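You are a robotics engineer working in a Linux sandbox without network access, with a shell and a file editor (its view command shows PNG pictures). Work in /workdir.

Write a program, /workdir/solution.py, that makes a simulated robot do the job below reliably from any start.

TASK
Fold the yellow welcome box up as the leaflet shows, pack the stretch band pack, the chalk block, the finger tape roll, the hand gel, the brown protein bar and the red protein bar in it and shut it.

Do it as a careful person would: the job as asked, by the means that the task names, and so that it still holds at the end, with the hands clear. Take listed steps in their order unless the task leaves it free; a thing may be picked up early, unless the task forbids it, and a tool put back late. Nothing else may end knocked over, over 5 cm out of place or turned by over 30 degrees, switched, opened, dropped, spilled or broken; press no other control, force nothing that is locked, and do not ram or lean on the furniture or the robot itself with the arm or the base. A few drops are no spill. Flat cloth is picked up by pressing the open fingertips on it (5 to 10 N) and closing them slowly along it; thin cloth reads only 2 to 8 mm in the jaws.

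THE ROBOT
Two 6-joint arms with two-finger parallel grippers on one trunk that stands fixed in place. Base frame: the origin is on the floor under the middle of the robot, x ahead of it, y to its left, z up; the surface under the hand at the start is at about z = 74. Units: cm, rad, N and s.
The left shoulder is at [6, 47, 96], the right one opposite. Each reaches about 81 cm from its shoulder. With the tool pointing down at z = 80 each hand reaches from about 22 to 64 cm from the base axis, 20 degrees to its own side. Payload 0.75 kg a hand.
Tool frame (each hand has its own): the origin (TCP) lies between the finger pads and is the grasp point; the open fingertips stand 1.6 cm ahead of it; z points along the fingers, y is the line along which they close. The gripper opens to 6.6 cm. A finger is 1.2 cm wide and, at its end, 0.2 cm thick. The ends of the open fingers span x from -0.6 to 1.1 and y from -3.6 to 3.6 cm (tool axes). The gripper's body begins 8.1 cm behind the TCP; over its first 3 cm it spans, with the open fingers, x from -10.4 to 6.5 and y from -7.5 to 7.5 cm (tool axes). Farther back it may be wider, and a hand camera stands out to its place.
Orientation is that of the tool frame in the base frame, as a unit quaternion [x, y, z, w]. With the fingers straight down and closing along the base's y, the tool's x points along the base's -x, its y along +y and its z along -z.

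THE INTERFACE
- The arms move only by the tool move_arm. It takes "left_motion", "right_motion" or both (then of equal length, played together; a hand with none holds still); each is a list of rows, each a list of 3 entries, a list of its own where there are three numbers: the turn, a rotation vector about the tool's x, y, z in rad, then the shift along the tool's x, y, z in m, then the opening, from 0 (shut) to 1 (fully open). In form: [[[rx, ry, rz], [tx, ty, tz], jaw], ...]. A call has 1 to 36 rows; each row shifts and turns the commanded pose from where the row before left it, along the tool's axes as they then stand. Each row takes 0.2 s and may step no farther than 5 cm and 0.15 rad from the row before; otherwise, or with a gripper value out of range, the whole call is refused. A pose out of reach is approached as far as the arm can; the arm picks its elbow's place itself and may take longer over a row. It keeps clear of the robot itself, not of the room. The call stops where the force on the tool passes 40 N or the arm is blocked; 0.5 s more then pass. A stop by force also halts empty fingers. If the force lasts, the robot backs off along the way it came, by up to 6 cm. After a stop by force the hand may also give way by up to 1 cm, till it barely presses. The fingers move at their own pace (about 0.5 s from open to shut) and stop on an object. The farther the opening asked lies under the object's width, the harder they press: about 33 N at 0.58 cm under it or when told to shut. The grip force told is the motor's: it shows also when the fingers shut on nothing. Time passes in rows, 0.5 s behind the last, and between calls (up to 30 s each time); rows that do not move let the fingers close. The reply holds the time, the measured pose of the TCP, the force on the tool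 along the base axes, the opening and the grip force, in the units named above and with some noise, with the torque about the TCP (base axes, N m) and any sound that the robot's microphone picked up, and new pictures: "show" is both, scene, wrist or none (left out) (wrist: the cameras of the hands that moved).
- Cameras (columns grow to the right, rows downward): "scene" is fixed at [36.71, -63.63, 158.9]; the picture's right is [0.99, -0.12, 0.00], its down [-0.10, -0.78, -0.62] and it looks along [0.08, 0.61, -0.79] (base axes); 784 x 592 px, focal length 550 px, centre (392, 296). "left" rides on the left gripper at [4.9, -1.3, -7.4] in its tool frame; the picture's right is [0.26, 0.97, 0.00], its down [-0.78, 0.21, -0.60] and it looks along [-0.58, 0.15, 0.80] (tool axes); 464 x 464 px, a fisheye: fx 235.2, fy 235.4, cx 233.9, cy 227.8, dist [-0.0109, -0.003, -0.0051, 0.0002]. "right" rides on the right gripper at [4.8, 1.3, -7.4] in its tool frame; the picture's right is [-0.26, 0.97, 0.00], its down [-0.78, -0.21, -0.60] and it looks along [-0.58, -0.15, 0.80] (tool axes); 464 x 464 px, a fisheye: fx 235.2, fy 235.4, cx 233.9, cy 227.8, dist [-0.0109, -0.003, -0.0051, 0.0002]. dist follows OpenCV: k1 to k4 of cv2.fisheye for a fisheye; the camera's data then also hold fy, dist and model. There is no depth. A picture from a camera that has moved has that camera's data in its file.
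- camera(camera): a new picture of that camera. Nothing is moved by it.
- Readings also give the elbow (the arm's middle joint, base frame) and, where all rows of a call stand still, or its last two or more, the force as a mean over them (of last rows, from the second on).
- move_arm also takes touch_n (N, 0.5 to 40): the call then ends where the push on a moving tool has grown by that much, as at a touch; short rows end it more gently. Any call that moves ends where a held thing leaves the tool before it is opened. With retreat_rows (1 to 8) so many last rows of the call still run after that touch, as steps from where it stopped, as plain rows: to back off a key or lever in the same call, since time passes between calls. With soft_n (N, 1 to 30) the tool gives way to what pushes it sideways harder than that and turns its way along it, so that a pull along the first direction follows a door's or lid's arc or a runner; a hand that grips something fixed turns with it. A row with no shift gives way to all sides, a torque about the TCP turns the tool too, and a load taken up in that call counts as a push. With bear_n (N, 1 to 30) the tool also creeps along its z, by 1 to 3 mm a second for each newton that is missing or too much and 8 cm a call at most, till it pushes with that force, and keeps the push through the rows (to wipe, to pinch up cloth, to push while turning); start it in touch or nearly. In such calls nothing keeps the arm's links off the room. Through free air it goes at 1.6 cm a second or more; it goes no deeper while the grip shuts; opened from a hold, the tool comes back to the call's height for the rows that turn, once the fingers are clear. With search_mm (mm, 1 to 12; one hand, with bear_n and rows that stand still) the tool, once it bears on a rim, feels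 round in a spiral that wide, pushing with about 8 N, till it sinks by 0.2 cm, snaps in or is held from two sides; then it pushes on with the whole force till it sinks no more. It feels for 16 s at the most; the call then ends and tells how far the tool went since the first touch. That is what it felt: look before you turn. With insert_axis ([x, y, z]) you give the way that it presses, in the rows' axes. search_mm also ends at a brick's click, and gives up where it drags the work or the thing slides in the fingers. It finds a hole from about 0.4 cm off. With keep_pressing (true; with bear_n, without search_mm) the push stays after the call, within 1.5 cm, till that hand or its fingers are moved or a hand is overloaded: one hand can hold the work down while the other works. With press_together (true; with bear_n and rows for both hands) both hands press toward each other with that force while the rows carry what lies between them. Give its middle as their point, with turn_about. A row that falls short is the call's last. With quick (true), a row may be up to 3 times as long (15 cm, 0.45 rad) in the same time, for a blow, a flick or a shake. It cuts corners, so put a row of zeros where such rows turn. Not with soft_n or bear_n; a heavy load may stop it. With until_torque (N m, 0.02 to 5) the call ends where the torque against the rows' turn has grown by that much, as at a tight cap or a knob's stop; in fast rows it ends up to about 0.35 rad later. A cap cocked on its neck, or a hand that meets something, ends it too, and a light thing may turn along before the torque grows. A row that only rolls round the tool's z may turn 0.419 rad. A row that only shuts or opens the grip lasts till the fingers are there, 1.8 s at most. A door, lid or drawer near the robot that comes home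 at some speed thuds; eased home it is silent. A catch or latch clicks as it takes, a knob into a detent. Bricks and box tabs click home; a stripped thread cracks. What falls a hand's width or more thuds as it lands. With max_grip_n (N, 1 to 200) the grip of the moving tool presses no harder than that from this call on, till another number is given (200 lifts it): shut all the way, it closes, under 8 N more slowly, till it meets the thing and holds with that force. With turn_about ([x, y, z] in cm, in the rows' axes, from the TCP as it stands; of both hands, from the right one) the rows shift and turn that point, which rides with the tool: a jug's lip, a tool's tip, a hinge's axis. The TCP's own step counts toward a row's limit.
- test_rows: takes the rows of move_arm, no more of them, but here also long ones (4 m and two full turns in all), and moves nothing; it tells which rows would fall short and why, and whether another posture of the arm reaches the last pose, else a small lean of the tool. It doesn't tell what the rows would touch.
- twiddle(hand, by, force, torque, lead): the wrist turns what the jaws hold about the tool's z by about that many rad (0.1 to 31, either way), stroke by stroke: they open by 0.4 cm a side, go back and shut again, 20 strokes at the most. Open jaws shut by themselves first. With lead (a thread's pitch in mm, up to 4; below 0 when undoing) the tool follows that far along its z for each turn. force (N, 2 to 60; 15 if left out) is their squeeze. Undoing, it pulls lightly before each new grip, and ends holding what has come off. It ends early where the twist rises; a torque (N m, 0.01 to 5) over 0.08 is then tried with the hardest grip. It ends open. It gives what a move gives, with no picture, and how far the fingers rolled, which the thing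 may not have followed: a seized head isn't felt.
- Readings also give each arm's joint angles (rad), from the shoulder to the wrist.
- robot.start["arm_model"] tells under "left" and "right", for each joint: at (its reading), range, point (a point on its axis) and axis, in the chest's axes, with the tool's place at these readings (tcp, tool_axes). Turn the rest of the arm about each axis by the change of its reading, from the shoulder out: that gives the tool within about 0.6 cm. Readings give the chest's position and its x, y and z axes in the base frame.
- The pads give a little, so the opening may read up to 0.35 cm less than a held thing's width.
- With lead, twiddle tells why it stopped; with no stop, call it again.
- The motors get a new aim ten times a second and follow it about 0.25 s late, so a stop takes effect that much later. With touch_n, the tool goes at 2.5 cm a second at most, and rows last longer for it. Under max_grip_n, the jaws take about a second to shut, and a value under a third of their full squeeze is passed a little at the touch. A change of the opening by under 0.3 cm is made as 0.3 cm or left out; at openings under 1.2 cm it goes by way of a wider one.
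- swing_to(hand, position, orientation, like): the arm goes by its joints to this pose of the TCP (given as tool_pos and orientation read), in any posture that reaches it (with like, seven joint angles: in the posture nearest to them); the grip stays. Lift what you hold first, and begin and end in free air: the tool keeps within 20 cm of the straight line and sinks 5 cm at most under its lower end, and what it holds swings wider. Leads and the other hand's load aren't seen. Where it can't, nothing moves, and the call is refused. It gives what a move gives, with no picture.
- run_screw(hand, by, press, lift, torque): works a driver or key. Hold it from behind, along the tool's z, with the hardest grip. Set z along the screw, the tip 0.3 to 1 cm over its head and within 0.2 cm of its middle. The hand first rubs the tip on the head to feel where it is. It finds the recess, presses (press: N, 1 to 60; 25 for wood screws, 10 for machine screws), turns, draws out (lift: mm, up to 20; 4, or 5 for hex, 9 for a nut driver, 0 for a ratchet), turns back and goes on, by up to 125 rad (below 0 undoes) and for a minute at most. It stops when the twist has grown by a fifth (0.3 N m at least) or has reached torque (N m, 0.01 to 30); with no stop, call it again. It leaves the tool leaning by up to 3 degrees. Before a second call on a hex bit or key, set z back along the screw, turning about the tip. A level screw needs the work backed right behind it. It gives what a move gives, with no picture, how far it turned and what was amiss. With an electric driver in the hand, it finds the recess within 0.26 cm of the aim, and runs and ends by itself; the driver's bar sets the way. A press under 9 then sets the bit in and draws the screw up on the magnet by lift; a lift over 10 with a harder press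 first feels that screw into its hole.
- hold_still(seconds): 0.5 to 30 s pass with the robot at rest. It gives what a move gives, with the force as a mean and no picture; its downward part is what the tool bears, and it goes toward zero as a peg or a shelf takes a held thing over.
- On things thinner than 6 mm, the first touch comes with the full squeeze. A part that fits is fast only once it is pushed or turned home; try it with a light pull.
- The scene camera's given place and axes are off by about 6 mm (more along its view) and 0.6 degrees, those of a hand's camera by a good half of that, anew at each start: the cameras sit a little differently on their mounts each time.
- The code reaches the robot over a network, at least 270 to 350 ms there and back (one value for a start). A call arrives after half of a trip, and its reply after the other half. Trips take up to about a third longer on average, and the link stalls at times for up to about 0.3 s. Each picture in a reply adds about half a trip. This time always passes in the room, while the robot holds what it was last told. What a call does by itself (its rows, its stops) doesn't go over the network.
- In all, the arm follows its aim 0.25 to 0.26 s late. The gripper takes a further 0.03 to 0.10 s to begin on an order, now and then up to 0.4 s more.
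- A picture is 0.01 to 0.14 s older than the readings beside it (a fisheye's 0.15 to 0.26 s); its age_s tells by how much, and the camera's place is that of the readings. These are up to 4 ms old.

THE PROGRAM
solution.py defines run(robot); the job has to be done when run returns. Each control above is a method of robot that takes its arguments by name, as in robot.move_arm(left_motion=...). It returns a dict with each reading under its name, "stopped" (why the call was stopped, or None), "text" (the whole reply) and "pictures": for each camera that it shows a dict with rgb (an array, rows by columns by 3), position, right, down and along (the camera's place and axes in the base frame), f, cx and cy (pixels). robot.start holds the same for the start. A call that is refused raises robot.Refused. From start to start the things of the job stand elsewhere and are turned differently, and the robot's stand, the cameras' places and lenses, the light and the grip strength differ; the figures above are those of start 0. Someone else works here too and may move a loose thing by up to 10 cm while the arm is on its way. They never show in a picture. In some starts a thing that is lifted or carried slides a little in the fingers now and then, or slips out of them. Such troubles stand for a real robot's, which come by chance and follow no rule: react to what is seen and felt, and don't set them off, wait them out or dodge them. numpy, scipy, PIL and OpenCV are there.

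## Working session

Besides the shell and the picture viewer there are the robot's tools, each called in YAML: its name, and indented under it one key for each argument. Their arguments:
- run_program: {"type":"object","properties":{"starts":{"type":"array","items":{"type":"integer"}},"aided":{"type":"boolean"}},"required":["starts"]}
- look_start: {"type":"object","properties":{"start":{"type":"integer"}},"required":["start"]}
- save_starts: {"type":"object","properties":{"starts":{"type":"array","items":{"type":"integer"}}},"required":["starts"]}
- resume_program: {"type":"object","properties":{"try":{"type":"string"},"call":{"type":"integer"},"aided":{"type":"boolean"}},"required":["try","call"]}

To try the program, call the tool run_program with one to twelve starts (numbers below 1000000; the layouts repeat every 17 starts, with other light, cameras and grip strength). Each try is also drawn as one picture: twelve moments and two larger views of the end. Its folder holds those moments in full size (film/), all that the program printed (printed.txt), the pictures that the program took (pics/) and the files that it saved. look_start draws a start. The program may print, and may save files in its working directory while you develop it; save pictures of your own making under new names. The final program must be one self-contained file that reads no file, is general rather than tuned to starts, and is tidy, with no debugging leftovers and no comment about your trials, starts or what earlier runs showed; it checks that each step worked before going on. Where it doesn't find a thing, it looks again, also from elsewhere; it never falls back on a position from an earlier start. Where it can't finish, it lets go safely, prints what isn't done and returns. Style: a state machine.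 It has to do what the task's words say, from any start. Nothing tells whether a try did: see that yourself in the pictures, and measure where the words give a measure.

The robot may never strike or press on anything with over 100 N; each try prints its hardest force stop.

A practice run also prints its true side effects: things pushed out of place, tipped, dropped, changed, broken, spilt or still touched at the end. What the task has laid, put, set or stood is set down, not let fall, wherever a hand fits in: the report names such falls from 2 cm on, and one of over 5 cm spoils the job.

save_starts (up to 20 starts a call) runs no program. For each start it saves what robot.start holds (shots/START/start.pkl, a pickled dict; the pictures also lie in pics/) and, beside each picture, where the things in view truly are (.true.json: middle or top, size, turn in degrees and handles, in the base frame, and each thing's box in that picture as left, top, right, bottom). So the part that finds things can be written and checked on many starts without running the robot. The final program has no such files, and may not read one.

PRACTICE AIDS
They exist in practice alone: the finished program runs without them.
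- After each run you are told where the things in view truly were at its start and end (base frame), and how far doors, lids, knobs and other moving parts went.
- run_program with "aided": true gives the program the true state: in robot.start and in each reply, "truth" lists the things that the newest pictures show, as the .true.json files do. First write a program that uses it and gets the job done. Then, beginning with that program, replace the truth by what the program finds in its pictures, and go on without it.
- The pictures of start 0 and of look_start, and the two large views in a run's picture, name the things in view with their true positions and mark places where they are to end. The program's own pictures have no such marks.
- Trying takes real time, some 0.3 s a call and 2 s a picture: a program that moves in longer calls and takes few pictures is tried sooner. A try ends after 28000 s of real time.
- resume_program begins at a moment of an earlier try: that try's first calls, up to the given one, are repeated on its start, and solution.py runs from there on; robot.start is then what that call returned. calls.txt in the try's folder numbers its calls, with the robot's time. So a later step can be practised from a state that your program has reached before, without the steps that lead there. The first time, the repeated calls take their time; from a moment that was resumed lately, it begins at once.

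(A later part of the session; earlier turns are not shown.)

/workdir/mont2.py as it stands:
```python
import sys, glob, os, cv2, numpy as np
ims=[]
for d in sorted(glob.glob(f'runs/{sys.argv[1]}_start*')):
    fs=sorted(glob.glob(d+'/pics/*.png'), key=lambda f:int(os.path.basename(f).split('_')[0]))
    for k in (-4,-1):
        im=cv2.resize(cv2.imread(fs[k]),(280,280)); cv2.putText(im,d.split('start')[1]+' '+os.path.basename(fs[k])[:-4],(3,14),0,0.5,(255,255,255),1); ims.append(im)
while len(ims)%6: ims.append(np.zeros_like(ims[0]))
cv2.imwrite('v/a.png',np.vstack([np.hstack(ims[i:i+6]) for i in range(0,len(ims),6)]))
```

run_program:
  starts: [206,207,208,209,210,211,212,213,214,215,216,217]

```text
start 206: the program ran to its end; ended at 1089 s after 459 calls; force stops 0; side effects: none; picture: runs/131_start206/film.png
truly, at the start (base frame, cm): yellow welcome box middle [42.3, -2.7, 74.1], turned -162.0 degrees; stretch band pack middle [48.1, 33.9, 75.0], turned -21.0 degrees; yellow welcome box inside top [42.3, -2.8, 74.3], turned -162.0 degrees; chalk block middle [46.2, 24.3, 75.1], turned -89.0 degrees; finger tape roll middle [62.1, 32.2, 75.2], turned -65.0 degrees; hand gel middle [55.4, 22.6, 75.0], turned -15.0 degrees; brown protein bar middle [33.9, 21.5, 74.9], turned 15.0 degrees; red protein bar middle [35.2, 31.1, 74.9], turned 14.0 degrees; yellow welcome box right side middle [29.5, -6.8, 74.1], turned to 0.0 degrees (shut 90.0, open 0.0); yellow welcome box right front ear middle [26.1, 3.9, 74.1], turned to -0.0 degrees (shut 90.0, open 0.0); yellow welcome box front wall middle [38.8, 8.2, 74.1], turned to -0.0 degrees (shut 90.0, open 0.0); yellow welcome box wall top middle [37.8, 11.1, 74.1], turned to -0.0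 degrees (shut 90.0, open 0.0); yellow welcome box right back ear middle [33.0, -17.5, 74.1], turned to 0.0 degrees (shut 90.0, open 0.0); yellow welcome box back wall middle [45.8, -13.6, 74.1], turned to -0.0 degrees (shut 90.0, open 0.0); yellow welcome box inner wall middle [36.9, 14.0, 74.1], turned to -0.0 degrees (shut 90.0, open 0.0); yellow welcome box left side middle [55.1, 1.4, 74.1], turned to 0.0 degrees (shut 90.0, open 0.0)
truly, at the end (base frame, cm): yellow welcome box inside top [40.6, 3.8, 74.3], turned 179.0 degrees; yellow welcome box wall top middle [40.7, 12.4, 79.7], turned to 84.2 degrees (shut 90.0, open 0.0); dumbbell bar middle [36.5, 52.0, 76.1], turned 89.0 degrees; yellow welcome box front wall middle [40.7, 12.7, 76.9], turned to 89.5 degrees (shut 90.0, open 0.0); yellow welcome box inner wall middle [40.7, 12.0, 77.0], turned to 95.1 degrees (shut 90.0, open 0.0); yellow welcome box lid flap middle [40.7, 11.5, 77.2], turned to 87.0 degrees (shut 90.0, open 0.0); small yellow plate middle [56.5, 40.5, 78.6], turned 0.0 degrees; medium green plate middle [56.5, 44.9, 79.6], turned 0.0 degrees; yellow welcome box back wall middle [40.5, -4.8, 76.9], turned to 87.8 degrees (shut 90.0, open 0.0); yellow welcome box right side middle [30.0, 4.1, 76.9], turned to 89.9 degrees (shut 90.0, open 0.0); yellow welcome box right lid wing middle [30.5, 3.7, 77.4], turned to 91.9 degrees (shut 90.0, open 0.0); yellow welcome box lid middle [40.6, 3.3, 79.6], turned to 92.8 degrees (shut 90.0, open 0.0); yellow welcome box left lid wing middle [50.6, 3.5, 77.4], turned to 94.8 degrees (shut 90.0, open 0.0); yellow welcome box left side middle [51.3, 3.9, 76.9], turned to 89.5 degrees (shut 90.0, open 0.0); white pulley wheel middle [25.0, -70.0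, 77.7], turned -180.0 degrees; white pulley wheel middle [40.2, -69.0, 74.9], turned 180.0 degrees
truly, parts that move: yellow welcome box right side turns from 90 (shut) to 0 (open) degrees: 0 at the start, 0 to 152.8 on the way, 89.9 at the end; yellow welcome box right front ear turns from 90 (shut) to 0 (open) degrees: -0 at the start, -51.8 to 150.1 on the way, 89.6 at the end; yellow welcome box front wall turns from 90 (shut) to 0 (open) degrees: -0 at the start, -0.1 to 90.4 on the way, 89.5 at the end; yellow welcome box wall top turns from 90 (shut) to 0 (open) degrees: -0 at the start, -0 to 98 on the way, 84.2 at the end; yellow welcome box right back ear turns from 90 (shut) to 0 (open) degrees: 0 at the start, -51.7 to 148.4 on the way, 89.5 at the end; yellow welcome box back wall turns from 90 (shut) to 0 (open) degrees: -0 at the start, -0.1 to 90.4 on the way, 87.8 at the end; yellow welcome box inner wall turns from 90 (shut) to 0 (open) degrees: -0 at the start, -0 to 109.1 on the way, 95.1 at the end; yellow welcome box left side turns from 90 (shut) to 0 (open) degrees: 0 at the start, 0 to 148 on the way, 89.5 at the end
The box is folded, packed and shut.

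start 207: the program ran to its end; ended at 1086 s after 447 calls; force stops 0; side effects: none; picture: runs/131_start207/film.png
truly, at the start (base frame, cm): yellow welcome box middle [48.1, -2.6, 74.1], turned -173.0 degrees; stretch band pack middle [48.2, 34.0, 75.0], turned -4.0 degrees; yellow welcome box inside top [48.2, -2.8, 74.3], turned -173.0 degrees; chalk block middle [46.3, 25.7, 75.1], turned -90.0 degrees; finger tape roll middle [58.4, 33.1, 75.2], turned -111.0 degrees; hand gel middle [54.7, 25.3, 75.0], turned 11.0 degrees; brown protein bar middle [35.7, 26.8, 74.9], turned 11.0 degrees; red protein bar middle [36.2, 33.7, 74.9], turned -3.0 degrees; yellow welcome box right front ear middle [33.4, 6.9, 74.1], turned to -0.0 degrees (shut 90.0, open 0.0); yellow welcome box right side middle [34.8, -4.3, 74.1], turned to 0.0 degrees (shut 90.0, open 0.0); yellow welcome box right back ear middle [36.3, -15.5, 74.1], turned to 0.0 degrees (shut 90.0, open 0.0); yellow welcome box front wall middle [46.7, 8.7, 74.1], turned to -0.0 degrees (shut 90.0, open 0.0); yellow welcome box wall top middle [46.3, 11.8, 74.1], turned to -0.0 degrees (shut 90.0, open 0.0); yellow welcome box inner wall middle [45.9, 14.8, 74.1], turned to -0.0 degrees (shut 90.0, open 0.0); dumbbell bar middle [36.5, 52.0, 76.1], turned 89.0 degrees; star collar middle [45.5, 46.0, 74.9], turned -56.0 degrees
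truly, at the end (base frame, cm): yellow welcome box inside top [40.7, 4.7, 74.3], turned -180.0 degrees; yellow welcome box wall top middle [40.6, 13.2, 79.7], turned to 84.1 degrees (shut 90.0, open 0.0); yellow welcome box front wall middle [40.6, 13.5, 76.9], turned to 89.5 degrees (shut 90.0, open 0.0); star collar middle [45.5, 46.0, 74.9], turned -56.0 degrees; dumbbell bar middle [36.5, 52.0, 76.1], turned 89.0 degrees; yellow welcome box inner wall middle [40.6, 12.8, 77.0], turned to 95.1 degrees (shut 90.0, open 0.0); yellow welcome box lid flap middle [40.6, 12.4, 76.7], turned to 85.4 degrees (shut 90.0, open 0.0); small yellow plate middle [56.5, 40.5, 78.6], turned 0.0 degrees; medium green plate middle [56.5, 44.9, 79.6], turned 0.0 degrees; large red plate middle [56.5, 49.3, 80.3], turned 0.0 degrees; yellow welcome box right side middle [30.0, 4.8, 76.9], turned to 90.0 degrees (shut 90.0, open 0.0); yellow welcome box lid middle [40.7, 4.2, 79.3], turned to 94.5 degrees (shut 90.0, open 0.0); yellow welcome box right lid wing middle [30.5, 4.4, 77.2], turned to 91.9 degrees (shut 90.0, open 0.0); yellow welcome box back wall middle [40.7, -3.9, 76.9], turned to 87.8 degrees (shut 90.0, open 0.0); star collar middle [45.5, 57.0, 74.9], turned -90.0 degrees; large red plate middle [56.5, 53.7, 80.3], turned 0.0 degrees
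truly, parts that move: yellow welcome box right front ear turns from 90 (shut) to 0 (open) degrees: -0 at the start, -53 to 149.7 on the way, 89.6 at the end; yellow welcome box right side turns from 90 (shut) to 0 (open) degrees: 0 at the start, 0 to 153.2 on the way, 90 at the end; yellow welcome box right back ear turns from 90 (shut) to 0 (open) degrees: 0 at the start, -53 to 147.8 on the way, 89.5 at the end; yellow welcome box front wall turns from 90 (shut) to 0 (open) degrees: -0 at the start, -0.1 to 89.9 on the way, 89.5 at the end; yellow welcome box wall top turns from 90 (shut) to 0 (open) degrees: -0 at the start, -0 to 97.2 on the way, 84.1 at the end; yellow welcome box inner wall turns from 90 (shut) to 0 (open) degrees: -0 at the start, -0.1 to 109 on the way, 95.1 at the end; yellow welcome box right lid wing turns from 90 (shut) to 0 (open) degrees: 0 at the start, 0 to 156.1 on the way, 91.9 at the end; yellow welcome box lid turns from 90 (shut) to 0 (open) degrees: 0 at the start, -0.8 to 94.5 on the way, 94.5 at the end
The box is folded, packed and shut.

start 208: the program ran to its end; ended at 1150 s after 468 calls; force stops 0; side effects: none; picture: runs/131_start208/film.png
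truly, at the start (base frame, cm): yellow welcome box middle [41.6, -0.7, 74.1], turned -153.0 degrees; stretch band pack middle [45.7, 34.3, 75.0], turned 7.0 degrees; yellow welcome box inside top [41.7, -0.9, 74.3], turned -153.0 degrees; chalk block middle [45.3, 26.7, 75.1], turned -86.0 degrees; finger tape roll middle [56.2, 34.0, 75.2], turned -110.0 degrees; hand gel middle [54.9, 24.8, 75.0], turned -5.0 degrees; brown protein bar middle [32.7, 25.2, 74.9], turned 7.0 degrees; red protein bar middle [34.0, 33.0, 74.9], turned -22.0 degrees; yellow welcome box right front ear middle [24.6, 3.3, 74.1], turned to -0.0 degrees (shut 90.0, open 0.0); yellow welcome box front wall middle [36.5, 9.5, 74.1], turned to -0.0 degrees (shut 90.0, open 0.0); yellow welcome box right side middle [29.6, -6.7, 74.1], turned to 0.0 degrees (shut 90.0, open 0.0); yellow welcome box wall top middle [35.1, 12.2, 74.1], turned to -0.0 degrees (shut 90.0, open 0.0); yellow welcome box inner wall middle [33.8, 15.0, 74.1], turned to -0.0 degrees (shut 90.0, open 0.0); yellow welcome box right back ear middle [34.7, -16.8, 74.1], turned to 0.0 degrees (shut 90.0, open 0.0); medium green plate middle [56.5, 44.9, 79.6], turned 0.0 degrees; small yellow plate middle [56.5, 40.5, 78.6], turned 0.0 degrees
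truly, at the end (base frame, cm): yellow welcome box inside top [39.7, 4.4, 74.3], turned -180.0 degrees; yellow welcome box wall top middle [39.6, 12.9, 79.7], turned to 84.6 degrees (shut 90.0, open 0.0); yellow welcome box front wall middle [39.6, 13.3, 76.9], turned to 89.5 degrees (shut 90.0, open 0.0); dumbbell bar middle [36.5, 52.0, 76.1], turned 89.0 degrees; star collar middle [45.5, 46.0, 74.9], turned -56.0 degrees; yellow welcome box inner wall middle [39.6, 12.6, 77.0], turned to 94.6 degrees (shut 90.0, open 0.0); yellow welcome box lid flap middle [39.6, 12.1, 76.7], turned to 85.4 degrees (shut 90.0, open 0.0); small yellow plate middle [56.5, 40.5, 78.6], turned 0.0 degrees; medium green plate middle [56.5, 44.9, 79.6], turned 0.0 degrees; large red plate middle [56.5, 49.3, 80.3], turned 0.0 degrees; yellow welcome box right side middle [29.0, 4.5, 76.9], turned to 90.0 degrees (shut 90.0, open 0.0); yellow welcome box lid middle [39.7, 3.9, 79.3], turned to 94.4 degrees (shut 90.0, open 0.0); yellow welcome box right lid wing middle [29.5, 4.1, 77.2], turned to 89.3 degrees (shut 90.0, open 0.0); yellow welcome box back wall middle [39.7, -4.2, 76.9], turned to 87.9 degrees (shut 90.0, open 0.0); star collar middle [45.5, 57.0, 74.9], turned -90.0 degrees; large red plate middle [56.5, 53.7, 80.3], turned 0.0 degrees
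truly, parts that move: yellow welcome box right front ear turns from 90 (shut) to 0 (open) degrees: -0 at the start, -63 to 149.9 on the way, 89.6 at the end; yellow welcome box front wall turns from 90 (shut) to 0 (open) degrees: -0 at the start, -0.1 to 90 on the way, 89.5 at the end; yellow welcome box right side turns from 90 (shut) to 0 (open) degrees: 0 at the start, 0 to 156.2 on the way, 90 at the end; yellow welcome box wall top turns from 90 (shut) to 0 (open) degrees: -0 at the start, -0 to 97.3 on the way, 84.6 at the end; yellow welcome box inner wall turns from 90 (shut) to 0 (open) degrees: -0 at the start, -0 to 109.3 on the way, 94.6 at the end; yellow welcome box right back ear turns from 90 (shut) to 0 (open) degrees: 0 at the start, -62.9 to 150.4 on the way, 89.5 at the end; yellow welcome box right lid wing turns from 90 (shut) to 0 (open) degrees: 0 at the start, 0 to 151.8 on the way, 89.3 at the end; yellow welcome box lid turns from 90 (shut) to 0 (open) degrees: 0 at the start, -1.1 to 94.4 on the way, 94.4 at the end
The box is folded, packed and shut.

start 209: the program ran to its end; ended at 1104 s after 452 calls; force stops 0; side effects: none; picture: runs/131_start209/film.png
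truly, at the start (base frame, cm): yellow welcome box middle [40.0, -4.3, 74.1], turned 168.0 degrees; stretch band pack middle [46.5, 35.3, 75.0], turned 10.0 degrees; yellow welcome box inside top [39.9, -4.4, 74.3], turned 168.0 degrees; chalk block middle [46.5, 26.7, 75.1], turned -87.0 degrees; finger tape roll middle [61.1, 31.6, 75.2], turned -87.0 degrees; hand gel middle [58.2, 21.5, 75.0], turned -4.0 degrees; brown protein bar middle [35.2, 24.2, 74.9], turned 15.0 degrees; red protein bar middle [34.9, 33.4, 74.9], turned 27.0 degrees; small yellow plate middle [56.5, 40.5, 78.6], turned 0.0 degrees; yellow welcome box right side middle [26.8, -1.6, 74.1], turned to 0.0 degrees (shut 90.0, open 0.0); medium green plate middle [56.5, 44.9, 79.6], turned 0.0 degrees; yellow welcome box front wall middle [42.3, 6.9, 74.1], turned to -0.0 degrees (shut 90.0, open 0.0); large red plate middle [56.5, 49.3, 80.3], turned 0.0 degrees; yellow welcome box right front ear middle [29.1, 9.4, 74.1], turned to -0.0 degrees (shut 90.0, open 0.0); star collar middle [45.5, 46.0, 74.9], turned -56.0 degrees; yellow welcome box wall top middle [42.9, 10.0, 74.1], turned to -0.0 degrees (shut 90.0, open 0.0)
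truly, at the end (base frame, cm): yellow welcome box inside top [40.7, 4.6, 74.3], turned -179.0 degrees; yellow welcome box wall top middle [40.5, 13.1, 79.7], turned to 84.4 degrees (shut 90.0, open 0.0); yellow welcome box front wall middle [40.5, 13.5, 76.9], turned to 89.5 degrees (shut 90.0, open 0.0); yellow welcome box inner wall middle [40.5, 12.8, 77.0], turned to 94.8 degrees (shut 90.0, open 0.0); star collar middle [45.5, 46.0, 74.9], turned -56.0 degrees; dumbbell bar middle [36.5, 52.0, 76.1], turned 89.0 degrees; yellow welcome box lid flap middle [40.5, 12.3, 76.7], turned to 85.5 degrees (shut 90.0, open 0.0); small yellow plate middle [56.5, 40.5, 78.6], turned 0.0 degrees; medium green plate middle [56.5, 44.9, 79.6], turned 0.0 degrees; large red plate middle [56.5, 49.3, 80.3], turned 0.0 degrees; yellow welcome box lid middle [40.7, 4.1, 79.3], turned to 94.3 degrees (shut 90.0, open 0.0); yellow welcome box right side middle [30.0, 4.5, 76.9], turned to 89.9 degrees (shut 90.0, open 0.0); yellow welcome box right lid wing middle [30.6, 4.1, 77.2], turned to 92.6 degrees (shut 90.0, open 0.0); yellow welcome box back wall middle [40.9, -4.0, 76.9], turned to 87.9 degrees (shut 90.0, open 0.0); large red plate middle [56.5, 53.7, 80.3], turned 0.0 degrees; yellow welcome box left side middle [51.4, 5.1, 76.9], turned to 89.8 degrees (shut 90.0, open 0.0)
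truly, parts that move: yellow welcome box right side turns from 90 (shut) to 0 (open) degrees: 0 at the start, 0 to 152.6 on the way, 89.9 at the end; yellow welcome box front wall turns from 90 (shut) to 0 (open) degrees: -0 at the start, -0.1 to 90 on the way, 89.5 at the end; yellow welcome box right front ear turns from 90 (shut) to 0 (open) degrees: -0 at the start, -51 to 149.6 on the way, 89.6 at the end; yellow welcome box wall top turns from 90 (shut) to 0 (open) degrees: -0 at the start, -0 to 97 on the way, 84.4 at the end; yellow welcome box lid flap turns from 90 (shut) to 0 (open) degrees: 0 at the start, 0 to 121.9 on the way, 85.5 at the end; yellow welcome box lid turns from 90 (shut) to 0 (open) degrees: 0 at the start, 0 to 94.5 on the way, 94.3 at the end; yellow welcome box right lid wing turns from 90 (shut) to 0 (open) degrees: 0 at the start, 0 to 157.1 on the way, 92.6 at the end; yellow welcome box left lid wing turns from 90 (shut) to 0 (open) degrees: 0 at the start, 0 to 163.2 on the way, 96 at the end
The box is folded, packed and shut.

start 210: the program ran to its end; ended at 1622 s after 685 calls; force stops 0; side effects: none; picture: runs/131_start210/film.png
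truly, at the start (base frame, cm): yellow welcome box middle [27.8, -27.5, 74.1], turned 130.0 degrees; stretch band pack middle [58.0, 0.4, 75.0], turned -52.0 degrees; yellow welcome box inside top [27.7, -27.6, 74.3], turned 130.0 degrees; chalk block middle [53.7, -7.7, 75.1], turned -145.0 degrees; finger tape roll middle [64.0, -9.6, 75.2], turned -128.0 degrees; hand gel middle [52.1, -18.4, 75.0], turned -43.0 degrees; brown protein bar middle [38.8, -1.3, 74.9], turned -34.0 degrees; red protein bar middle [45.5, 1.5, 74.9], turned -38.0 degrees; yellow welcome box right front ear middle [27.8, -10.0, 74.1], turned to -0.0 degrees (shut 90.0, open 0.0); yellow welcome box left side middle [36.4, -37.7, 74.1], turned to 0.0 degrees (shut 90.0, open 0.0); box leaflet middle [59.5, -46.1, 87.3], turned -146.0 degrees; yellow welcome box left front ear middle [45.0, -30.5, 74.1], turned to -0.0 degrees (shut 90.0, open 0.0); yellow welcome box inner wall middle [41.2, -16.2, 74.1], turned to -0.0 degrees (shut 90.0, open 0.0); yellow welcome box left back ear middle [27.8, -45.0, 74.1], turned to 0.0 degrees (shut 90.0, open 0.0); yellow welcome box wall top middle [38.9, -18.1, 74.1], turned to -0.0 degrees (shut 90.0, open 0.0); yellow welcome box front wall middle [36.5, -20.1, 74.1], turned to -0.0 degrees (shut 90.0, open 0.0)
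truly, at the end (base frame, cm): yellow welcome box middle [37.8, -1.8, 74.1], turned 175.0 degrees; yellow welcome box inside top [37.8, -2.0, 74.3], turned 175.0 degrees; yellow welcome box wall top middle [38.6, 6.5, 79.7], turned to 81.1 degrees (shut 90.0, open 0.0); yellow welcome box front wall middle [38.6, 6.8, 76.9], turned to 89.6 degrees (shut 90.0, open 0.0); yellow welcome box inner wall middle [38.5, 6.1, 77.1], turned to 98.1 degrees (shut 90.0, open 0.0); yellow welcome box lid flap middle [38.5, 5.7, 77.4], turned to 87.7 degrees (shut 90.0, open 0.0); box leaflet middle [59.6, -46.2, 87.3], turned -146.0 degrees; yellow welcome box back wall middle [37.0, -10.6, 76.9], turned to 87.7 degrees (shut 90.0, open 0.0); yellow welcome box right lid wing middle [27.7, -1.3, 77.5], turned to 91.6 degrees (shut 90.0, open 0.0); yellow welcome box right side middle [27.2, -0.9, 76.9], turned to 89.9 degrees (shut 90.0, open 0.0); yellow welcome box lid middle [37.8, -2.5, 79.7], turned to 92.1 degrees (shut 90.0, open 0.0); dumbbell bar middle [62.6, 18.0, 76.1], turned 44.0 degrees; yellow welcome box left lid wing middle [47.9, -3.1, 77.5], turned to 91.7 degrees (shut 90.0, open 0.0); yellow welcome box left side middle [48.4, -2.8, 76.9], turned to 90.2 degrees (shut 90.0, open 0.0); star collar middle [64.7, 7.4, 74.9], turned -101.0 degrees
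truly, parts that move: yellow welcome box right front ear turns from 90 (shut) to 0 (open) degrees: -0 at the start, -38.8 to 150.9 on the way, 89.6 at the end; yellow welcome box left side turns from 90 (shut) to 0 (open) degrees: 0 at the start, 0 to 157.9 on the way, 90.2 at the end; yellow welcome box left front ear turns from 90 (shut) to 0 (open) degrees: -0 at the start, -68.2 to 149.7 on the way, 89.6 at the end; yellow welcome box inner wall turns from 90 (shut) to 0 (open) degrees: -0 at the start, -0 to 109.6 on the way, 98.1 at the end; yellow welcome box left back ear turns from 90 (shut) to 0 (open) degrees: 0 at the start, -68.2 to 149.4 on the way, 89.5 at the end; yellow welcome box wall top turns from 90 (shut) to 0 (open) degrees: -0 at the start, -0.3 to 97.8 on the way, 81.1 at the end; yellow welcome box front wall turns from 90 (shut) to 0 (open) degrees: -0 at the start, -0.1 to 90.4 on the way, 89.6 at the end; yellow welcome box back wall turns from 90 (shut) to 0 (open) degrees: -0 at the start, -0.4 to 90.4 on the way, 87.7 at the end
The box is folded, packed and shut.

start 211: the program ran to its end; ended at 1065 s after 439 calls; force stops 0; side effects: none; picture: runs/131_start211/film.png
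truly, at the start (base frame, cm): yellow welcome box middle [43.3, -2.3, 74.1], turned -161.0 degrees; stretch band pack middle [45.7, 35.3, 75.0], turned -3.0 degrees; yellow welcome box inside top [43.4, -2.5, 74.3], turned -161.0 degrees; chalk block middle [46.3, 26.9, 75.1], turned -69.0 degrees; finger tape roll middle [57.0, 33.7, 75.2], turned -85.0 degrees; hand gel middle [55.7, 24.5, 75.0], turned -15.0 degrees; brown protein bar middle [32.2, 24.2, 74.9], turned -3.0 degrees; red protein bar middle [33.2, 32.2, 74.9], turned 8.0 degrees; yellow welcome box right front ear middle [27.0, 3.9, 74.1], turned to -0.0 degrees (shut 90.0, open 0.0); yellow welcome box right side middle [30.7, -6.7, 74.1], turned to 0.0 degrees (shut 90.0, open 0.0); yellow welcome box front wall middle [39.6, 8.5, 74.1], turned to -0.0 degrees (shut 90.0, open 0.0); dumbbell bar middle [36.5, 52.0, 76.1], turned 89.0 degrees; yellow welcome box wall top middle [38.6, 11.4, 74.1], turned to -0.0 degrees (shut 90.0, open 0.0); star collar middle [45.5, 46.0, 74.9], turned -56.0 degrees; yellow welcome box inner wall middle [37.6, 14.3, 74.1], turned to -0.0 degrees (shut 90.0, open 0.0); medium green plate middle [56.5, 44.9, 79.6], turned 0.0 degrees
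truly, at the end (base frame, cm): yellow welcome box inside top [41.0, 4.7, 74.3], turned 180.0 degrees; yellow welcome box wall top middle [41.0, 13.3, 79.7], turned to 81.7 degrees (shut 90.0, open 0.0); yellow welcome box front wall middle [41.0, 13.6, 76.9], turned to 89.5 degrees (shut 90.0, open 0.0); yellow welcome box inner wall middle [41.0, 12.9, 77.0], turned to 97.5 degrees (shut 90.0, open 0.0); star collar middle [45.5, 46.0, 74.9], turned -56.0 degrees; yellow welcome box lid flap middle [41.0, 12.4, 76.7], turned to 85.5 degrees (shut 90.0, open 0.0); dumbbell bar middle [36.5, 52.0, 76.1], turned 89.0 degrees; small yellow plate middle [56.5, 40.5, 78.6], turned 0.0 degrees; medium green plate middle [56.5, 44.9, 79.6], turned 0.0 degrees; large red plate middle [56.5, 49.3, 80.3], turned 0.0 degrees; yellow welcome box right side middle [30.3, 4.9, 76.9], turned to 89.8 degrees (shut 90.0, open 0.0); yellow welcome box lid middle [41.0, 4.2, 79.3], turned to 94.3 degrees (shut 90.0, open 0.0); yellow welcome box right lid wing middle [30.9, 4.5, 77.2], turned to 92.6 degrees (shut 90.0, open 0.0); yellow welcome box back wall middle [41.0, -3.9, 76.9], turned to 87.8 degrees (shut 90.0, open 0.0); large red plate middle [56.5, 53.7, 80.3], turned 0.0 degrees; yellow welcome box left side middle [51.6, 4.9, 76.9], turned to 89.6 degrees (shut 90.0, open 0.0)
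truly, parts that move: yellow welcome box right front ear turns from 90 (shut) to 0 (open) degrees: -0 at the start, -47.1 to 150.4 on the way, 89.6 at the end; yellow welcome box right side turns from 90 (shut) to 0 (open) degrees: 0 at the start, 0 to 151.6 on the way, 89.8 at the end; yellow welcome box front wall turns from 90 (shut) to 0 (open) degrees: -0 at the start, -0.1 to 90.5 on the way, 89.5 at the end; yellow welcome box wall top turns from 90 (shut) to 0 (open) degrees: -0 at the start, -0 to 98 on the way, 81.7 at the end; yellow welcome box inner wall turns from 90 (shut) to 0 (open) degrees: -0 at the start, -0 to 110 on the way, 97.5 at the end; yellow welcome box right lid wing turns from 90 (shut) to 0 (open) degrees: 0 at the start, 0 to 157.2 on the way, 92.6 at the end; yellow welcome box right back ear turns from 90 (shut) to 0 (open) degrees: 0 at the start, -47.1 to 149.5 on the way, 89.5 at the end; yellow welcome box lid turns from 90 (shut) to 0 (open) degrees: 0 at the start, -1.2 to 94.3 on the way, 94.3 at the end
The box is folded, packed and shut.

start 212: the program ran to its end; ended at 1093 s after 455 calls; force stops 0; side effects: none; picture: runs/131_start212/film.png
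truly, at the start (base frame, cm): yellow welcome box middle [43.6, -0.5, 74.1], turned 166.0 degrees; stretch band pack middle [48.9, 32.4, 75.0], turned -4.0 degrees; yellow welcome box inside top [43.5, -0.6, 74.3], turned 166.0 degrees; chalk block middle [46.0, 25.7, 75.1], turned -91.0 degrees; finger tape roll middle [63.7, 31.4, 75.2], turned -91.0 degrees; hand gel middle [55.2, 24.8, 75.0], turned -8.0 degrees; brown protein bar middle [32.6, 24.9, 74.9], turned 7.0 degrees; red protein bar middle [35.8, 32.0, 74.9], turned -12.0 degrees; yellow welcome box right side middle [30.6, 2.8, 74.1], turned to 0.0 degrees (shut 90.0, open 0.0); yellow welcome box right back ear middle [27.9, -8.2, 74.1], turned to 0.0 degrees (shut 90.0, open 0.0); yellow welcome box right front ear middle [33.3, 13.7, 74.1], turned to -0.0 degrees (shut 90.0, open 0.0); yellow welcome box back wall middle [40.8, -11.6, 74.1], turned to -0.0 degrees (shut 90.0, open 0.0); yellow welcome box right lid wing middle [26.2, -19.5, 74.1], turned to 0.0 degrees (shut 90.0, open 0.0); yellow welcome box front wall middle [46.3, 10.6, 74.1], turned to -0.0 degrees (shut 90.0, open 0.0); yellow welcome box wall top middle [47.1, 13.6, 74.1], turned to -0.0 degrees (shut 90.0, open 0.0); yellow welcome box lid middle [38.2, -22.1, 74.1], turned to 0.0 degrees (shut 90.0, open 0.0)
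truly, at the end (base frame, cm): yellow welcome box inside top [41.0, 5.3, 74.3], turned 180.0 degrees; yellow welcome box wall top middle [41.1, 13.8, 79.7], turned to 85.1 degrees (shut 90.0, open 0.0); yellow welcome box front wall middle [41.1, 14.1, 76.9], turned to 89.5 degrees (shut 90.0, open 0.0); star collar middle [45.5, 46.0, 74.9], turned -56.0 degrees; yellow welcome box inner wall middle [41.1, 13.4, 77.0], turned to 94.1 degrees (shut 90.0, open 0.0); dumbbell bar middle [36.5, 52.0, 76.1], turned 89.0 degrees; yellow welcome box lid flap middle [41.1, 13.0, 76.7], turned to 85.5 degrees (shut 90.0, open 0.0); small yellow plate middle [56.5, 40.5, 78.6], turned 0.0 degrees; medium green plate middle [56.5, 44.9, 79.6], turned 0.0 degrees; large red plate middle [56.5, 49.3, 80.3], turned 0.0 degrees; yellow welcome box right side middle [30.4, 5.5, 76.9], turned to 90.0 degrees (shut 90.0, open 0.0); yellow welcome box right lid wing middle [30.9, 5.0, 77.2], turned to 92.1 degrees (shut 90.0, open 0.0); yellow welcome box lid middle [41.0, 4.7, 79.3], turned to 94.4 degrees (shut 90.0, open 0.0); star collar middle [45.5, 57.0, 74.9], turned -90.0 degrees; large red plate middle [56.5, 53.7, 80.3], turned 0.0 degrees; yellow welcome box back wall middle [41.0, -3.3, 76.9], turned to 87.9 degrees (shut 90.0, open 0.0)
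truly, parts that move: yellow welcome box right side turns from 90 (shut) to 0 (open) degrees: 0 at the start, 0 to 151.4 on the way, 90 at the end; yellow welcome box right back ear turns from 90 (shut) to 0 (open) degrees: 0 at the start, -46.5 to 148.4 on the way, 89.5 at the end; yellow welcome box right front ear turns from 90 (shut) to 0 (open) degrees: -0 at the start, -46.6 to 150 on the way, 89.6 at the end; yellow welcome box back wall turns from 90 (shut) to 0 (open) degrees: -0 at the start, -0.1 to 90.4 on the way, 87.9 at the end; yellow welcome box right lid wing turns from 90 (shut) to 0 (open) degrees: 0 at the start, 0 to 156.4 on the way, 92.1 at the end; yellow welcome box front wall turns from 90 (shut) to 0 (open) degrees: -0 at the start, -0.1 to 90 on the way, 89.5 at the end; yellow welcome box wall top turns from 90 (shut) to 0 (open) degrees: -0 at the start, -0 to 97.4 on the way, 85.1 at the end; yellow welcome box lid turns from 90 (shut) to 0 (open) degrees: 0 at the start, -1.1 to 94.5 on the way, 94.4 at the end
The box is folded, packed and shut.

start 213: the program ran to its end; ended at 1102 s after 455 calls; force stops 0; side effects: none; picture: runs/131_start213/film.png
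truly, at the start (base frame, cm): yellow welcome box middle [44.1, -3.3, 74.1], turned 172.0 degrees; stretch band pack middle [48.9, 32.7, 75.0], turned 0.0 degrees; yellow welcome box inside top [44.0, -3.5, 74.3], turned 172.0 degrees; chalk block middle [47.9, 25.7, 75.1], turned -93.0 degrees; finger tape roll middle [61.7, 34.5, 75.2], turned -74.0 degrees; hand gel middle [61.6, 24.9, 75.0], turned -11.0 degrees; brown protein bar middle [36.1, 23.7, 74.9], turned 6.0 degrees; red protein bar middle [36.7, 33.8, 74.9], turned 6.0 degrees; yellow welcome box right side middle [30.8, -1.5, 74.1], turned to 0.0 degrees (shut 90.0, open 0.0); yellow welcome box right front ear middle [32.3, 9.6, 74.1], turned to -0.0 degrees (shut 90.0, open 0.0); yellow welcome box right back ear middle [29.3, -12.7, 74.1], turned to 0.0 degrees (shut 90.0, open 0.0); yellow welcome box front wall middle [45.6, 8.0, 74.1], turned to -0.0 degrees (shut 90.0, open 0.0); yellow welcome box back wall middle [42.5, -14.6, 74.1], turned to -0.0 degrees (shut 90.0, open 0.0); yellow welcome box wall top middle [46.0, 11.1, 74.1], turned to -0.0 degrees (shut 90.0, open 0.0); small yellow plate middle [56.5, 40.5, 78.6], turned 0.0 degrees; star collar middle [45.5, 46.0, 74.9], turned -56.0 degrees
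truly, at the end (base frame, cm): yellow welcome box inside top [41.4, 3.8, 74.3], turned 179.0 degrees; yellow welcome box wall top middle [41.5, 12.3, 79.7], turned to 84.6 degrees (shut 90.0, open 0.0); yellow welcome box front wall middle [41.5, 12.7, 76.9], turned to 89.5 degrees (shut 90.0, open 0.0); star collar middle [45.5, 46.0, 74.9], turned -56.0 degrees; yellow welcome box inner wall middle [41.5, 12.0, 77.0], turned to 94.6 degrees (shut 90.0, open 0.0); dumbbell bar middle [36.5, 52.0, 76.1], turned 89.0 degrees; yellow welcome box lid flap middle [41.5, 11.5, 76.7], turned to 85.4 degrees (shut 90.0, open 0.0); small yellow plate middle [56.5, 40.5, 78.6], turned 0.0 degrees; medium green plate middle [56.5, 44.9, 79.6], turned 0.0 degrees; large red plate middle [56.5, 49.3, 80.3], turned 0.0 degrees; yellow welcome box right side middle [30.8, 4.2, 76.9], turned to 90.1 degrees (shut 90.0, open 0.0); yellow welcome box right lid wing middle [31.2, 3.7, 77.2], turned to 90.9 degrees (shut 90.0, open 0.0); yellow welcome box lid middle [41.4, 3.3, 79.3], turned to 94.5 degrees (shut 90.0, open 0.0); yellow welcome box back wall middle [41.3, -4.8, 76.9], turned to 87.8 degrees (shut 90.0, open 0.0); star collar middle [45.5, 57.0, 74.9], turned -90.0 degrees; large red plate middle [56.5, 53.7, 80.3], turned 0.0 degrees
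truly, parts that move: yellow welcome box right side turns from 90 (shut) to 0 (open) degrees: 0 at the start, 0 to 155.2 on the way, 90.1 at the end; yellow welcome box right front ear turns from 90 (shut) to 0 (open) degrees: -0 at the start, -59.8 to 150.2 on the way, 89.6 at the end; yellow welcome box right back ear turns from 90 (shut) to 0 (open) degrees: 0 at the start, -59.7 to 150 on the way, 89.5 at the end; yellow welcome box front wall turns from 90 (shut) to 0 (open) degrees: -0 at the start, -0.1 to 90.5 on the way, 89.5 at the end; yellow welcome box back wall turns from 90 (shut) to 0 (open) degrees: -0 at the start, -0.1 to 90.5 on the way, 87.8 at the end; yellow welcome box wall top turns from 90 (shut) to 0 (open) degrees: -0 at the start, -0 to 98.2 on the way, 84.6 at the end; yellow welcome box lid flap turns from 90 (shut) to 0 (open) degrees: 0 at the start, 0 to 117.4 on the way, 85.4 at the end; yellow welcome box right lid wing turns from 90 (shut) to 0 (open) degrees: 0 at the start, 0 to 154.2 on the way, 90.9 at the end
pack: the chalk block has moved
The box is folded, packed and shut.

start 214: the program ran to its end; ended at 1078 s after 452 calls; force stops 0; side effects: none; picture: runs/131_start214/film.png
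truly, at the start (base frame, cm): yellow welcome box middle [41.7, 0.0, 74.1], turned -157.0 degrees; stretch band pack middle [48.4, 33.2, 75.0], turned 3.0 degrees; yellow welcome box inside top [41.8, -0.1, 74.3], turned -157.0 degrees; chalk block middle [45.5, 26.0, 75.1], turned -97.0 degrees; finger tape roll middle [59.5, 31.9, 75.2], turned -92.0 degrees; hand gel middle [55.0, 24.2, 75.0], turned 7.0 degrees; brown protein bar middle [32.7, 26.4, 74.9], turned -17.0 degrees; red protein bar middle [34.9, 34.2, 74.9], turned -5.0 degrees; dumbbell bar middle [36.5, 52.0, 76.1], turned 89.0 degrees; star collar middle [45.5, 46.0, 74.9], turned -56.0 degrees; yellow welcome box right side middle [29.3, -5.1, 74.1], turned to 0.0 degrees (shut 90.0, open 0.0); star collar middle [45.5, 57.0, 74.9], turned -90.0 degrees; yellow welcome box front wall middle [37.3, 10.6, 74.1], turned to -0.0 degrees (shut 90.0, open 0.0); yellow welcome box right front ear middle [25.0, 5.3, 74.1], turned to -0.0 degrees (shut 90.0, open 0.0); large red plate middle [56.5, 49.3, 80.3], turned 0.0 degrees; yellow welcome box wall top middle [36.1, 13.4, 74.1], turned to -0.0 degrees (shut 90.0, open 0.0)
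truly, at the end (base frame, cm): yellow welcome box inside top [40.0, 5.1, 74.3], turned -179.0 degrees; yellow welcome box wall top middle [39.8, 13.7, 79.7], turned to 85.3 degrees (shut 90.0, open 0.0); yellow welcome box front wall middle [39.8, 14.0, 76.9], turned to 89.5 degrees (shut 90.0, open 0.0); dumbbell bar middle [36.5, 52.0, 76.1], turned 89.0 degrees; yellow welcome box inner wall middle [39.8, 13.3, 77.0], turned to 94.3 degrees (shut 90.0, open 0.0); star collar middle [45.5, 46.0, 74.9], turned -56.0 degrees; yellow welcome box lid flap middle [39.8, 12.8, 77.2], turned to 86.8 degrees (shut 90.0, open 0.0); small yellow plate middle [56.5, 40.5, 78.6], turned 0.0 degrees; medium green plate middle [56.5, 44.9, 79.6], turned 0.0 degrees; yellow welcome box right side middle [29.3, 5.0, 76.9], turned to 89.9 degrees (shut 90.0, open 0.0); yellow welcome box lid middle [40.0, 4.6, 79.6], turned to 92.7 degrees (shut 90.0, open 0.0); yellow welcome box right lid wing middle [29.9, 4.7, 77.4], turned to 91.4 degrees (shut 90.0, open 0.0); large red plate middle [56.5, 49.3, 80.3], turned 0.0 degrees; star collar middle [45.5, 57.0, 74.9], turned -90.0 degrees; yellow welcome box back wall middle [40.2, -3.5, 76.9], turned to 87.7 degrees (shut 90.0, open 0.0); large red plate middle [56.5, 53.7, 80.3], turned 0.0 degrees
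truly, parts that move: yellow welcome box right side turns from 90 (shut) to 0 (open) degrees: 0 at the start, 0 to 151.8 on the way, 89.9 at the end; yellow welcome box front wall turns from 90 (shut) to 0 (open) degrees: -0 at the start, -0.1 to 90 on the way, 89.5 at the end; yellow welcome box right front ear turns from 90 (shut) to 0 (open) degrees: -0 at the start, -48.1 to 149.4 on the way, 89.6 at the end; yellow welcome box wall top turns from 90 (shut) to 0 (open) degrees: -0 at the start, -0 to 97.2 on the way, 85.3 at the end; yellow welcome box right lid wing turns from 90 (shut) to 0 (open) degrees: 0 at the start, 0 to 155.2 on the way, 91.4 at the end; yellow welcome box right back ear turns from 90 (shut) to 0 (open) degrees: 0 at the start, -48 to 149.5 on the way, 89.5 at the end; yellow welcome box lid turns from 90 (shut) to 0 (open) degrees: 0 at the start, -1.1 to 92.7 on the way, 92.7 at the end; yellow welcome box lid flap turns from 90 (shut) to 0 (open) degrees: 0 at the start, 0 to 121.2 on the way, 86.8 at the end
The box is folded, packed and shut.

start 215: the program ran to its end; ended at 1096 s after 460 calls; force stops 0; side effects: none; picture: runs/131_start215/film.png
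truly, at the start (base frame, cm): yellow welcome box middle [41.0, -3.5, 74.1], turned 167.0 degrees; stretch band pack middle [49.1, 32.9, 75.0], turned 14.0 degrees; yellow welcome box inside top [41.0, -3.7, 74.3], turned 167.0 degrees; chalk block middle [47.5, 22.2, 75.1], turned -65.0 degrees; finger tape roll middle [59.7, 35.1, 75.2], turned -83.0 degrees; hand gel middle [57.9, 25.6, 75.0], turned 10.0 degrees; brown protein bar middle [33.8, 22.7, 74.9], turned 10.0 degrees; red protein bar middle [34.6, 33.3, 74.9], turned 13.0 degrees; yellow welcome box right side middle [28.0, -0.4, 74.1], turned to 0.0 degrees (shut 90.0, open 0.0); yellow welcome box right front ear middle [30.6, 10.6, 74.1], turned to -0.0 degrees (shut 90.0, open 0.0); yellow welcome box right back ear middle [25.4, -11.3, 74.1], turned to 0.0 degrees (shut 90.0, open 0.0); medium green plate middle [56.5, 44.9, 79.6], turned 0.0 degrees; star collar middle [45.5, 46.0, 74.9], turned -56.0 degrees; small yellow plate middle [56.5, 40.5, 78.6], turned 0.0 degrees; yellow welcome box front wall middle [43.7, 7.6, 74.1], turned to -0.0 degrees (shut 90.0, open 0.0); large red plate middle [56.5, 49.3, 80.3], turned 0.0 degrees
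truly, at the end (base frame, cm): yellow welcome box inside top [40.4, 3.8, 74.3], turned 180.0 degrees; yellow welcome box wall top middle [40.5, 12.3, 79.7], turned to 80.5 degrees (shut 90.0, open 0.0); yellow welcome box front wall middle [40.5, 12.6, 76.9], turned to 89.6 degrees (shut 90.0, open 0.0); star collar middle [45.5, 46.0, 74.9], turned -56.0 degrees; dumbbell bar middle [36.5, 52.0, 76.1], turned 89.0 degrees; yellow welcome box inner wall middle [40.5, 11.9, 77.1], turned to 98.7 degrees (shut 90.0, open 0.0); yellow welcome box lid flap middle [40.5, 11.5, 76.7], turned to 85.6 degrees (shut 90.0, open 0.0); small yellow plate middle [56.5, 40.5, 78.6], turned 0.0 degrees; medium green plate middle [56.5, 44.9, 79.6], turned 0.0 degrees; large red plate middle [56.5, 49.3, 80.3], turned 0.0 degrees; yellow welcome box right side middle [29.8, 4.0, 76.9], turned to 89.8 degrees (shut 90.0, open 0.0); yellow welcome box back wall middle [40.4, -4.8, 76.9], turned to 87.8 degrees (shut 90.0, open 0.0); yellow welcome box right lid wing middle [30.3, 3.5, 77.2], turned to 91.6 degrees (shut 90.0, open 0.0); yellow welcome box lid middle [40.4, 3.2, 79.4], turned to 94.2 degrees (shut 90.0, open 0.0); star collar middle [45.5, 57.0, 74.9], turned -90.0 degrees; large red plate middle [56.5, 53.7, 80.3], turned 0.0 degrees
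truly, parts that move: yellow welcome box right side turns from 90 (shut) to 0 (open) degrees: 0 at the start, 0 to 152 on the way, 89.8 at the end; yellow welcome box right front ear turns from 90 (shut) to 0 (open) degrees: -0 at the start, -48.7 to 150 on the way, 89.6 at the end; yellow welcome box right back ear turns from 90 (shut) to 0 (open) degrees: 0 at the start, -48.6 to 148.5 on the way, 89.5 at the end; yellow welcome box front wall turns from 90 (shut) to 0 (open) degrees: -0 at the start, -0.1 to 90 on the way, 89.6 at the end; yellow welcome box lid flap turns from 90 (shut) to 0 (open) degrees: 0 at the start, 0 to 120.3 on the way, 85.6 at the end; yellow welcome box lid turns from 90 (shut) to 0 (open) degrees: 0 at the start, -0.9 to 94.2 on the way, 94.2 at the end; yellow welcome box right lid wing turns from 90 (shut) to 0 (open) degrees: 0 at the start, 0 to 156 on the way, 91.6 at the end; yellow welcome box left lid wing turns from 90 (shut) to 0 (open) degrees: 0 at the start, 0 to 157.7 on the way, 92.6 at the end
pack: the hand gel has moved
The box is folded, packed and shut.

start 216: the program ran to its end; ended at 1120 s after 465 calls; force stops 0; side effects: none; picture: runs/131_start216/film.png
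truly, at the start (base frame, cm): yellow welcome box middle [39.9, -2.0, 74.1], turned -169.0 degrees; stretch band pack middle [46.4, 34.9, 75.0], turned 7.0 degrees; yellow welcome box inside top [39.9, -2.2, 74.3], turned -169.0 degrees; chalk block middle [46.8, 24.5, 75.1], turned -88.0 degrees; finger tape roll middle [58.7, 34.5, 75.2], turned -88.0 degrees; hand gel middle [55.7, 25.5, 75.0], turned -17.0 degrees; brown protein bar middle [34.8, 27.7, 74.9], turned 4.0 degrees; red protein bar middle [33.5, 34.1, 74.9], turned 2.0 degrees; yellow welcome box right side middle [26.7, -4.5, 74.1], turned to 0.0 degrees (shut 90.0, open 0.0); yellow welcome box right front ear middle [24.6, 6.5, 74.1], turned to -0.0 degrees (shut 90.0, open 0.0); yellow welcome box right back ear middle [28.8, -15.6, 74.1], turned to 0.0 degrees (shut 90.0, open 0.0); yellow welcome box front wall middle [37.7, 9.2, 74.1], turned to -0.0 degrees (shut 90.0, open 0.0); dumbbell bar middle [36.5, 52.0, 76.1], turned 89.0 degrees; yellow welcome box wall top middle [37.2, 12.2, 74.1], turned to -0.0 degrees (shut 90.0, open 0.0); yellow welcome box back wall middle [42.0, -13.2, 74.1], turned to -0.0 degrees (shut 90.0, open 0.0); star collar middle [45.5, 46.0, 74.9], turned -56.0 degrees
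truly, at the end (base frame, cm): yellow welcome box inside top [41.4, 4.2, 74.3], turned 180.0 degrees; yellow welcome box wall top middle [41.5, 12.7, 79.7], turned to 83.9 degrees (shut 90.0, open 0.0); star collar middle [45.5, 46.0, 74.9], turned -56.0 degrees; yellow welcome box front wall middle [41.5, 13.0, 76.9], turned to 89.5 degrees (shut 90.0, open 0.0); dumbbell bar middle [36.5, 52.0, 76.1], turned 89.0 degrees; yellow welcome box inner wall middle [41.5, 12.3, 77.0], turned to 95.3 degrees (shut 90.0, open 0.0); yellow welcome box lid flap middle [41.5, 11.9, 77.3], turned to 87.5 degrees (shut 90.0, open 0.0); small yellow plate middle [56.5, 40.5, 78.6], turned 0.0 degrees; medium green plate middle [56.5, 44.9, 79.6], turned 0.0 degrees; large red plate middle [56.5, 49.3, 80.3], turned 0.0 degrees; yellow welcome box right lid wing middle [31.4, 4.0, 77.5], turned to 93.4 degrees (shut 90.0, open 0.0); yellow welcome box right side middle [30.8, 4.4, 76.9], turned to 89.9 degrees (shut 90.0, open 0.0); yellow welcome box lid middle [41.4, 3.6, 79.6], turned to 92.3 degrees (shut 90.0, open 0.0); yellow welcome box back wall middle [41.4, -4.4, 76.9], turned to 87.7 degrees (shut 90.0, open 0.0); star collar middle [45.5, 57.0, 74.9], turned -90.0 degrees; large red plate middle [56.5, 53.7, 80.3], turned 0.0 degrees
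truly, parts that move: yellow welcome box right side turns from 90 (shut) to 0 (open) degrees: 0 at the start, 0 to 154.1 on the way, 89.9 at the end; yellow welcome box right front ear turns from 90 (shut) to 0 (open) degrees: -0 at the start, -56.2 to 149.6 on the way, 89.6 at the end; yellow welcome box right back ear turns from 90 (shut) to 0 (open) degrees: 0 at the start, -29.7 to 147.7 on the way, 89.5 at the end; yellow welcome box front wall turns from 90 (shut) to 0 (open) degrees: -0 at the start, -0.1 to 90.5 on the way, 89.5 at the end; yellow welcome box wall top turns from 90 (shut) to 0 (open) degrees: -0 at the start, -0 to 98.2 on the way, 83.9 at the end; yellow welcome box back wall turns from 90 (shut) to 0 (open) degrees: -0 at the start, -0.2 to 90.4 on the way, 87.7 at the end; yellow welcome box inner wall turns from 90 (shut) to 0 (open) degrees: -0 at the start, -0 to 109.9 on the way, 95.3 at the end; yellow welcome box right lid wing turns from 90 (shut) to 0 (open) degrees: 0 at the start, 0 to 158.6 on the way, 93.4 at the end
pack: the stretch band pack has moved
The box is folded, packed and shut.

start 217: the program ran to its end; ended at 1086 s after 451 calls; force stops 0; side effects: none; picture: runs/131_start217/film.png
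truly, at the start (base frame, cm): yellow welcome box middle [40.7, -0.6, 74.1], turned -170.0 degrees; stretch band pack middle [47.5, 32.7, 75.0], turned -12.0 degrees; yellow welcome box inside top [40.7, -0.8, 74.3], turned -170.0 degrees; chalk block middle [47.0, 25.0, 75.1], turned -93.0 degrees; finger tape roll middle [56.8, 32.7, 75.2], turned -96.0 degrees; hand gel middle [59.8, 21.4, 75.0], turned -12.0 degrees; brown protein bar middle [33.4, 25.0, 74.9], turned 11.0 degrees; red protein bar middle [33.7, 34.6, 74.9], turned 9.0 degrees; yellow welcome box right side middle [27.4, -2.9, 74.1], turned to 0.0 degrees (shut 90.0, open 0.0); yellow welcome box right front ear middle [25.5, 8.2, 74.1], turned to -0.0 degrees (shut 90.0, open 0.0); yellow welcome box front wall middle [38.7, 10.7, 74.1], turned to -0.0 degrees (shut 90.0, open 0.0); yellow welcome box wall top middle [38.2, 13.7, 74.1], turned to -0.0 degrees (shut 90.0, open 0.0); yellow welcome box right back ear middle [29.4, -14.0, 74.1], turned to 0.0 degrees (shut 90.0, open 0.0); medium green plate middle [56.5, 44.9, 79.6], turned 0.0 degrees; yellow welcome box inner wall middle [37.7, 16.7, 74.1], turned to -0.0 degrees (shut 90.0, open 0.0); small yellow plate middle [56.5, 40.5, 78.6], turned 0.0 degrees
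truly, at the end (base frame, cm): yellow welcome box inside top [40.9, 3.3, 74.3], turned 179.0 degrees; yellow welcome box wall top middle [41.1, 11.8, 79.7], turned to 84.5 degrees (shut 90.0, open 0.0); yellow welcome box front wall middle [41.1, 12.2, 76.9], turned to 89.5 degrees (shut 90.0, open 0.0); yellow welcome box inner wall middle [41.1, 11.4, 77.0], turned to 94.7 degrees (shut 90.0, open 0.0); dumbbell bar middle [36.5, 52.0, 76.1], turned 89.0 degrees; yellow welcome box lid flap middle [41.1, 11.0, 77.1], turned to 86.9 degrees (shut 90.0, open 0.0); small yellow plate middle [56.5, 40.5, 78.6], turned 0.0 degrees; medium green plate middle [56.5, 44.9, 79.6], turned 0.0 degrees; large red plate middle [56.5, 49.3, 80.3], turned 0.0 degrees; yellow welcome box right side middle [30.3, 3.7, 76.9], turned to 90.1 degrees (shut 90.0, open 0.0); yellow welcome box right lid wing middle [30.9, 3.3, 77.4], turned to 93.0 degrees (shut 90.0, open 0.0); yellow welcome box back wall middle [40.8, -5.3, 76.9], turned to 87.8 degrees (shut 90.0, open 0.0); yellow welcome box lid middle [40.9, 2.8, 79.6], turned to 92.9 degrees (shut 90.0, open 0.0); star collar middle [45.5, 57.0, 74.9], turned -90.0 degrees; large red plate middle [56.5, 53.7, 80.3], turned 0.0 degrees; yellow welcome box left side middle [51.6, 3.3, 76.9], turned to 90.8 degrees (shut 90.0, open 0.0)
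truly, parts that move: yellow welcome box right side turns from 90 (shut) to 0 (open) degrees: 0 at the start, 0 to 154.2 on the way, 90.1 at the end; yellow welcome box right front ear turns from 90 (shut) to 0 (open) degrees: -0 at the start, -56.4 to 149.8 on the way, 89.6 at the end; yellow welcome box front wall turns from 90 (shut) to 0 (open) degrees: -0 at the start, -0.1 to 90 on the way, 89.5 at the end; yellow welcome box wall top turns from 90 (shut) to 0 (open) degrees: -0 at the start, -0 to 97.4 on the way, 84.5 at the end; yellow welcome box right back ear turns from 90 (shut) to 0 (open) degrees: 0 at the start, -56.4 to 147.1 on the way, 89.5 at the end; yellow welcome box inner wall turns from 90 (shut) to 0 (open) degrees: -0 at the start, -0 to 108.1 on the way, 94.7 at the end; yellow welcome box right lid wing turns from 90 (shut) to 0 (open) degrees: 0 at the start, 0 to 158 on the way, 93 at the end; yellow welcome box lid flap turns from 90 (shut) to 0 (open) degrees: 0 at the start, 0 to 119.1 on the way, 86.9 at the end
The box is folded, packed and shut.
```

```bash
cd /workdir && python3 mont2.py 131; cmp solution.py runs/131_start217/solution.py && echo same
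```

```text
same
```

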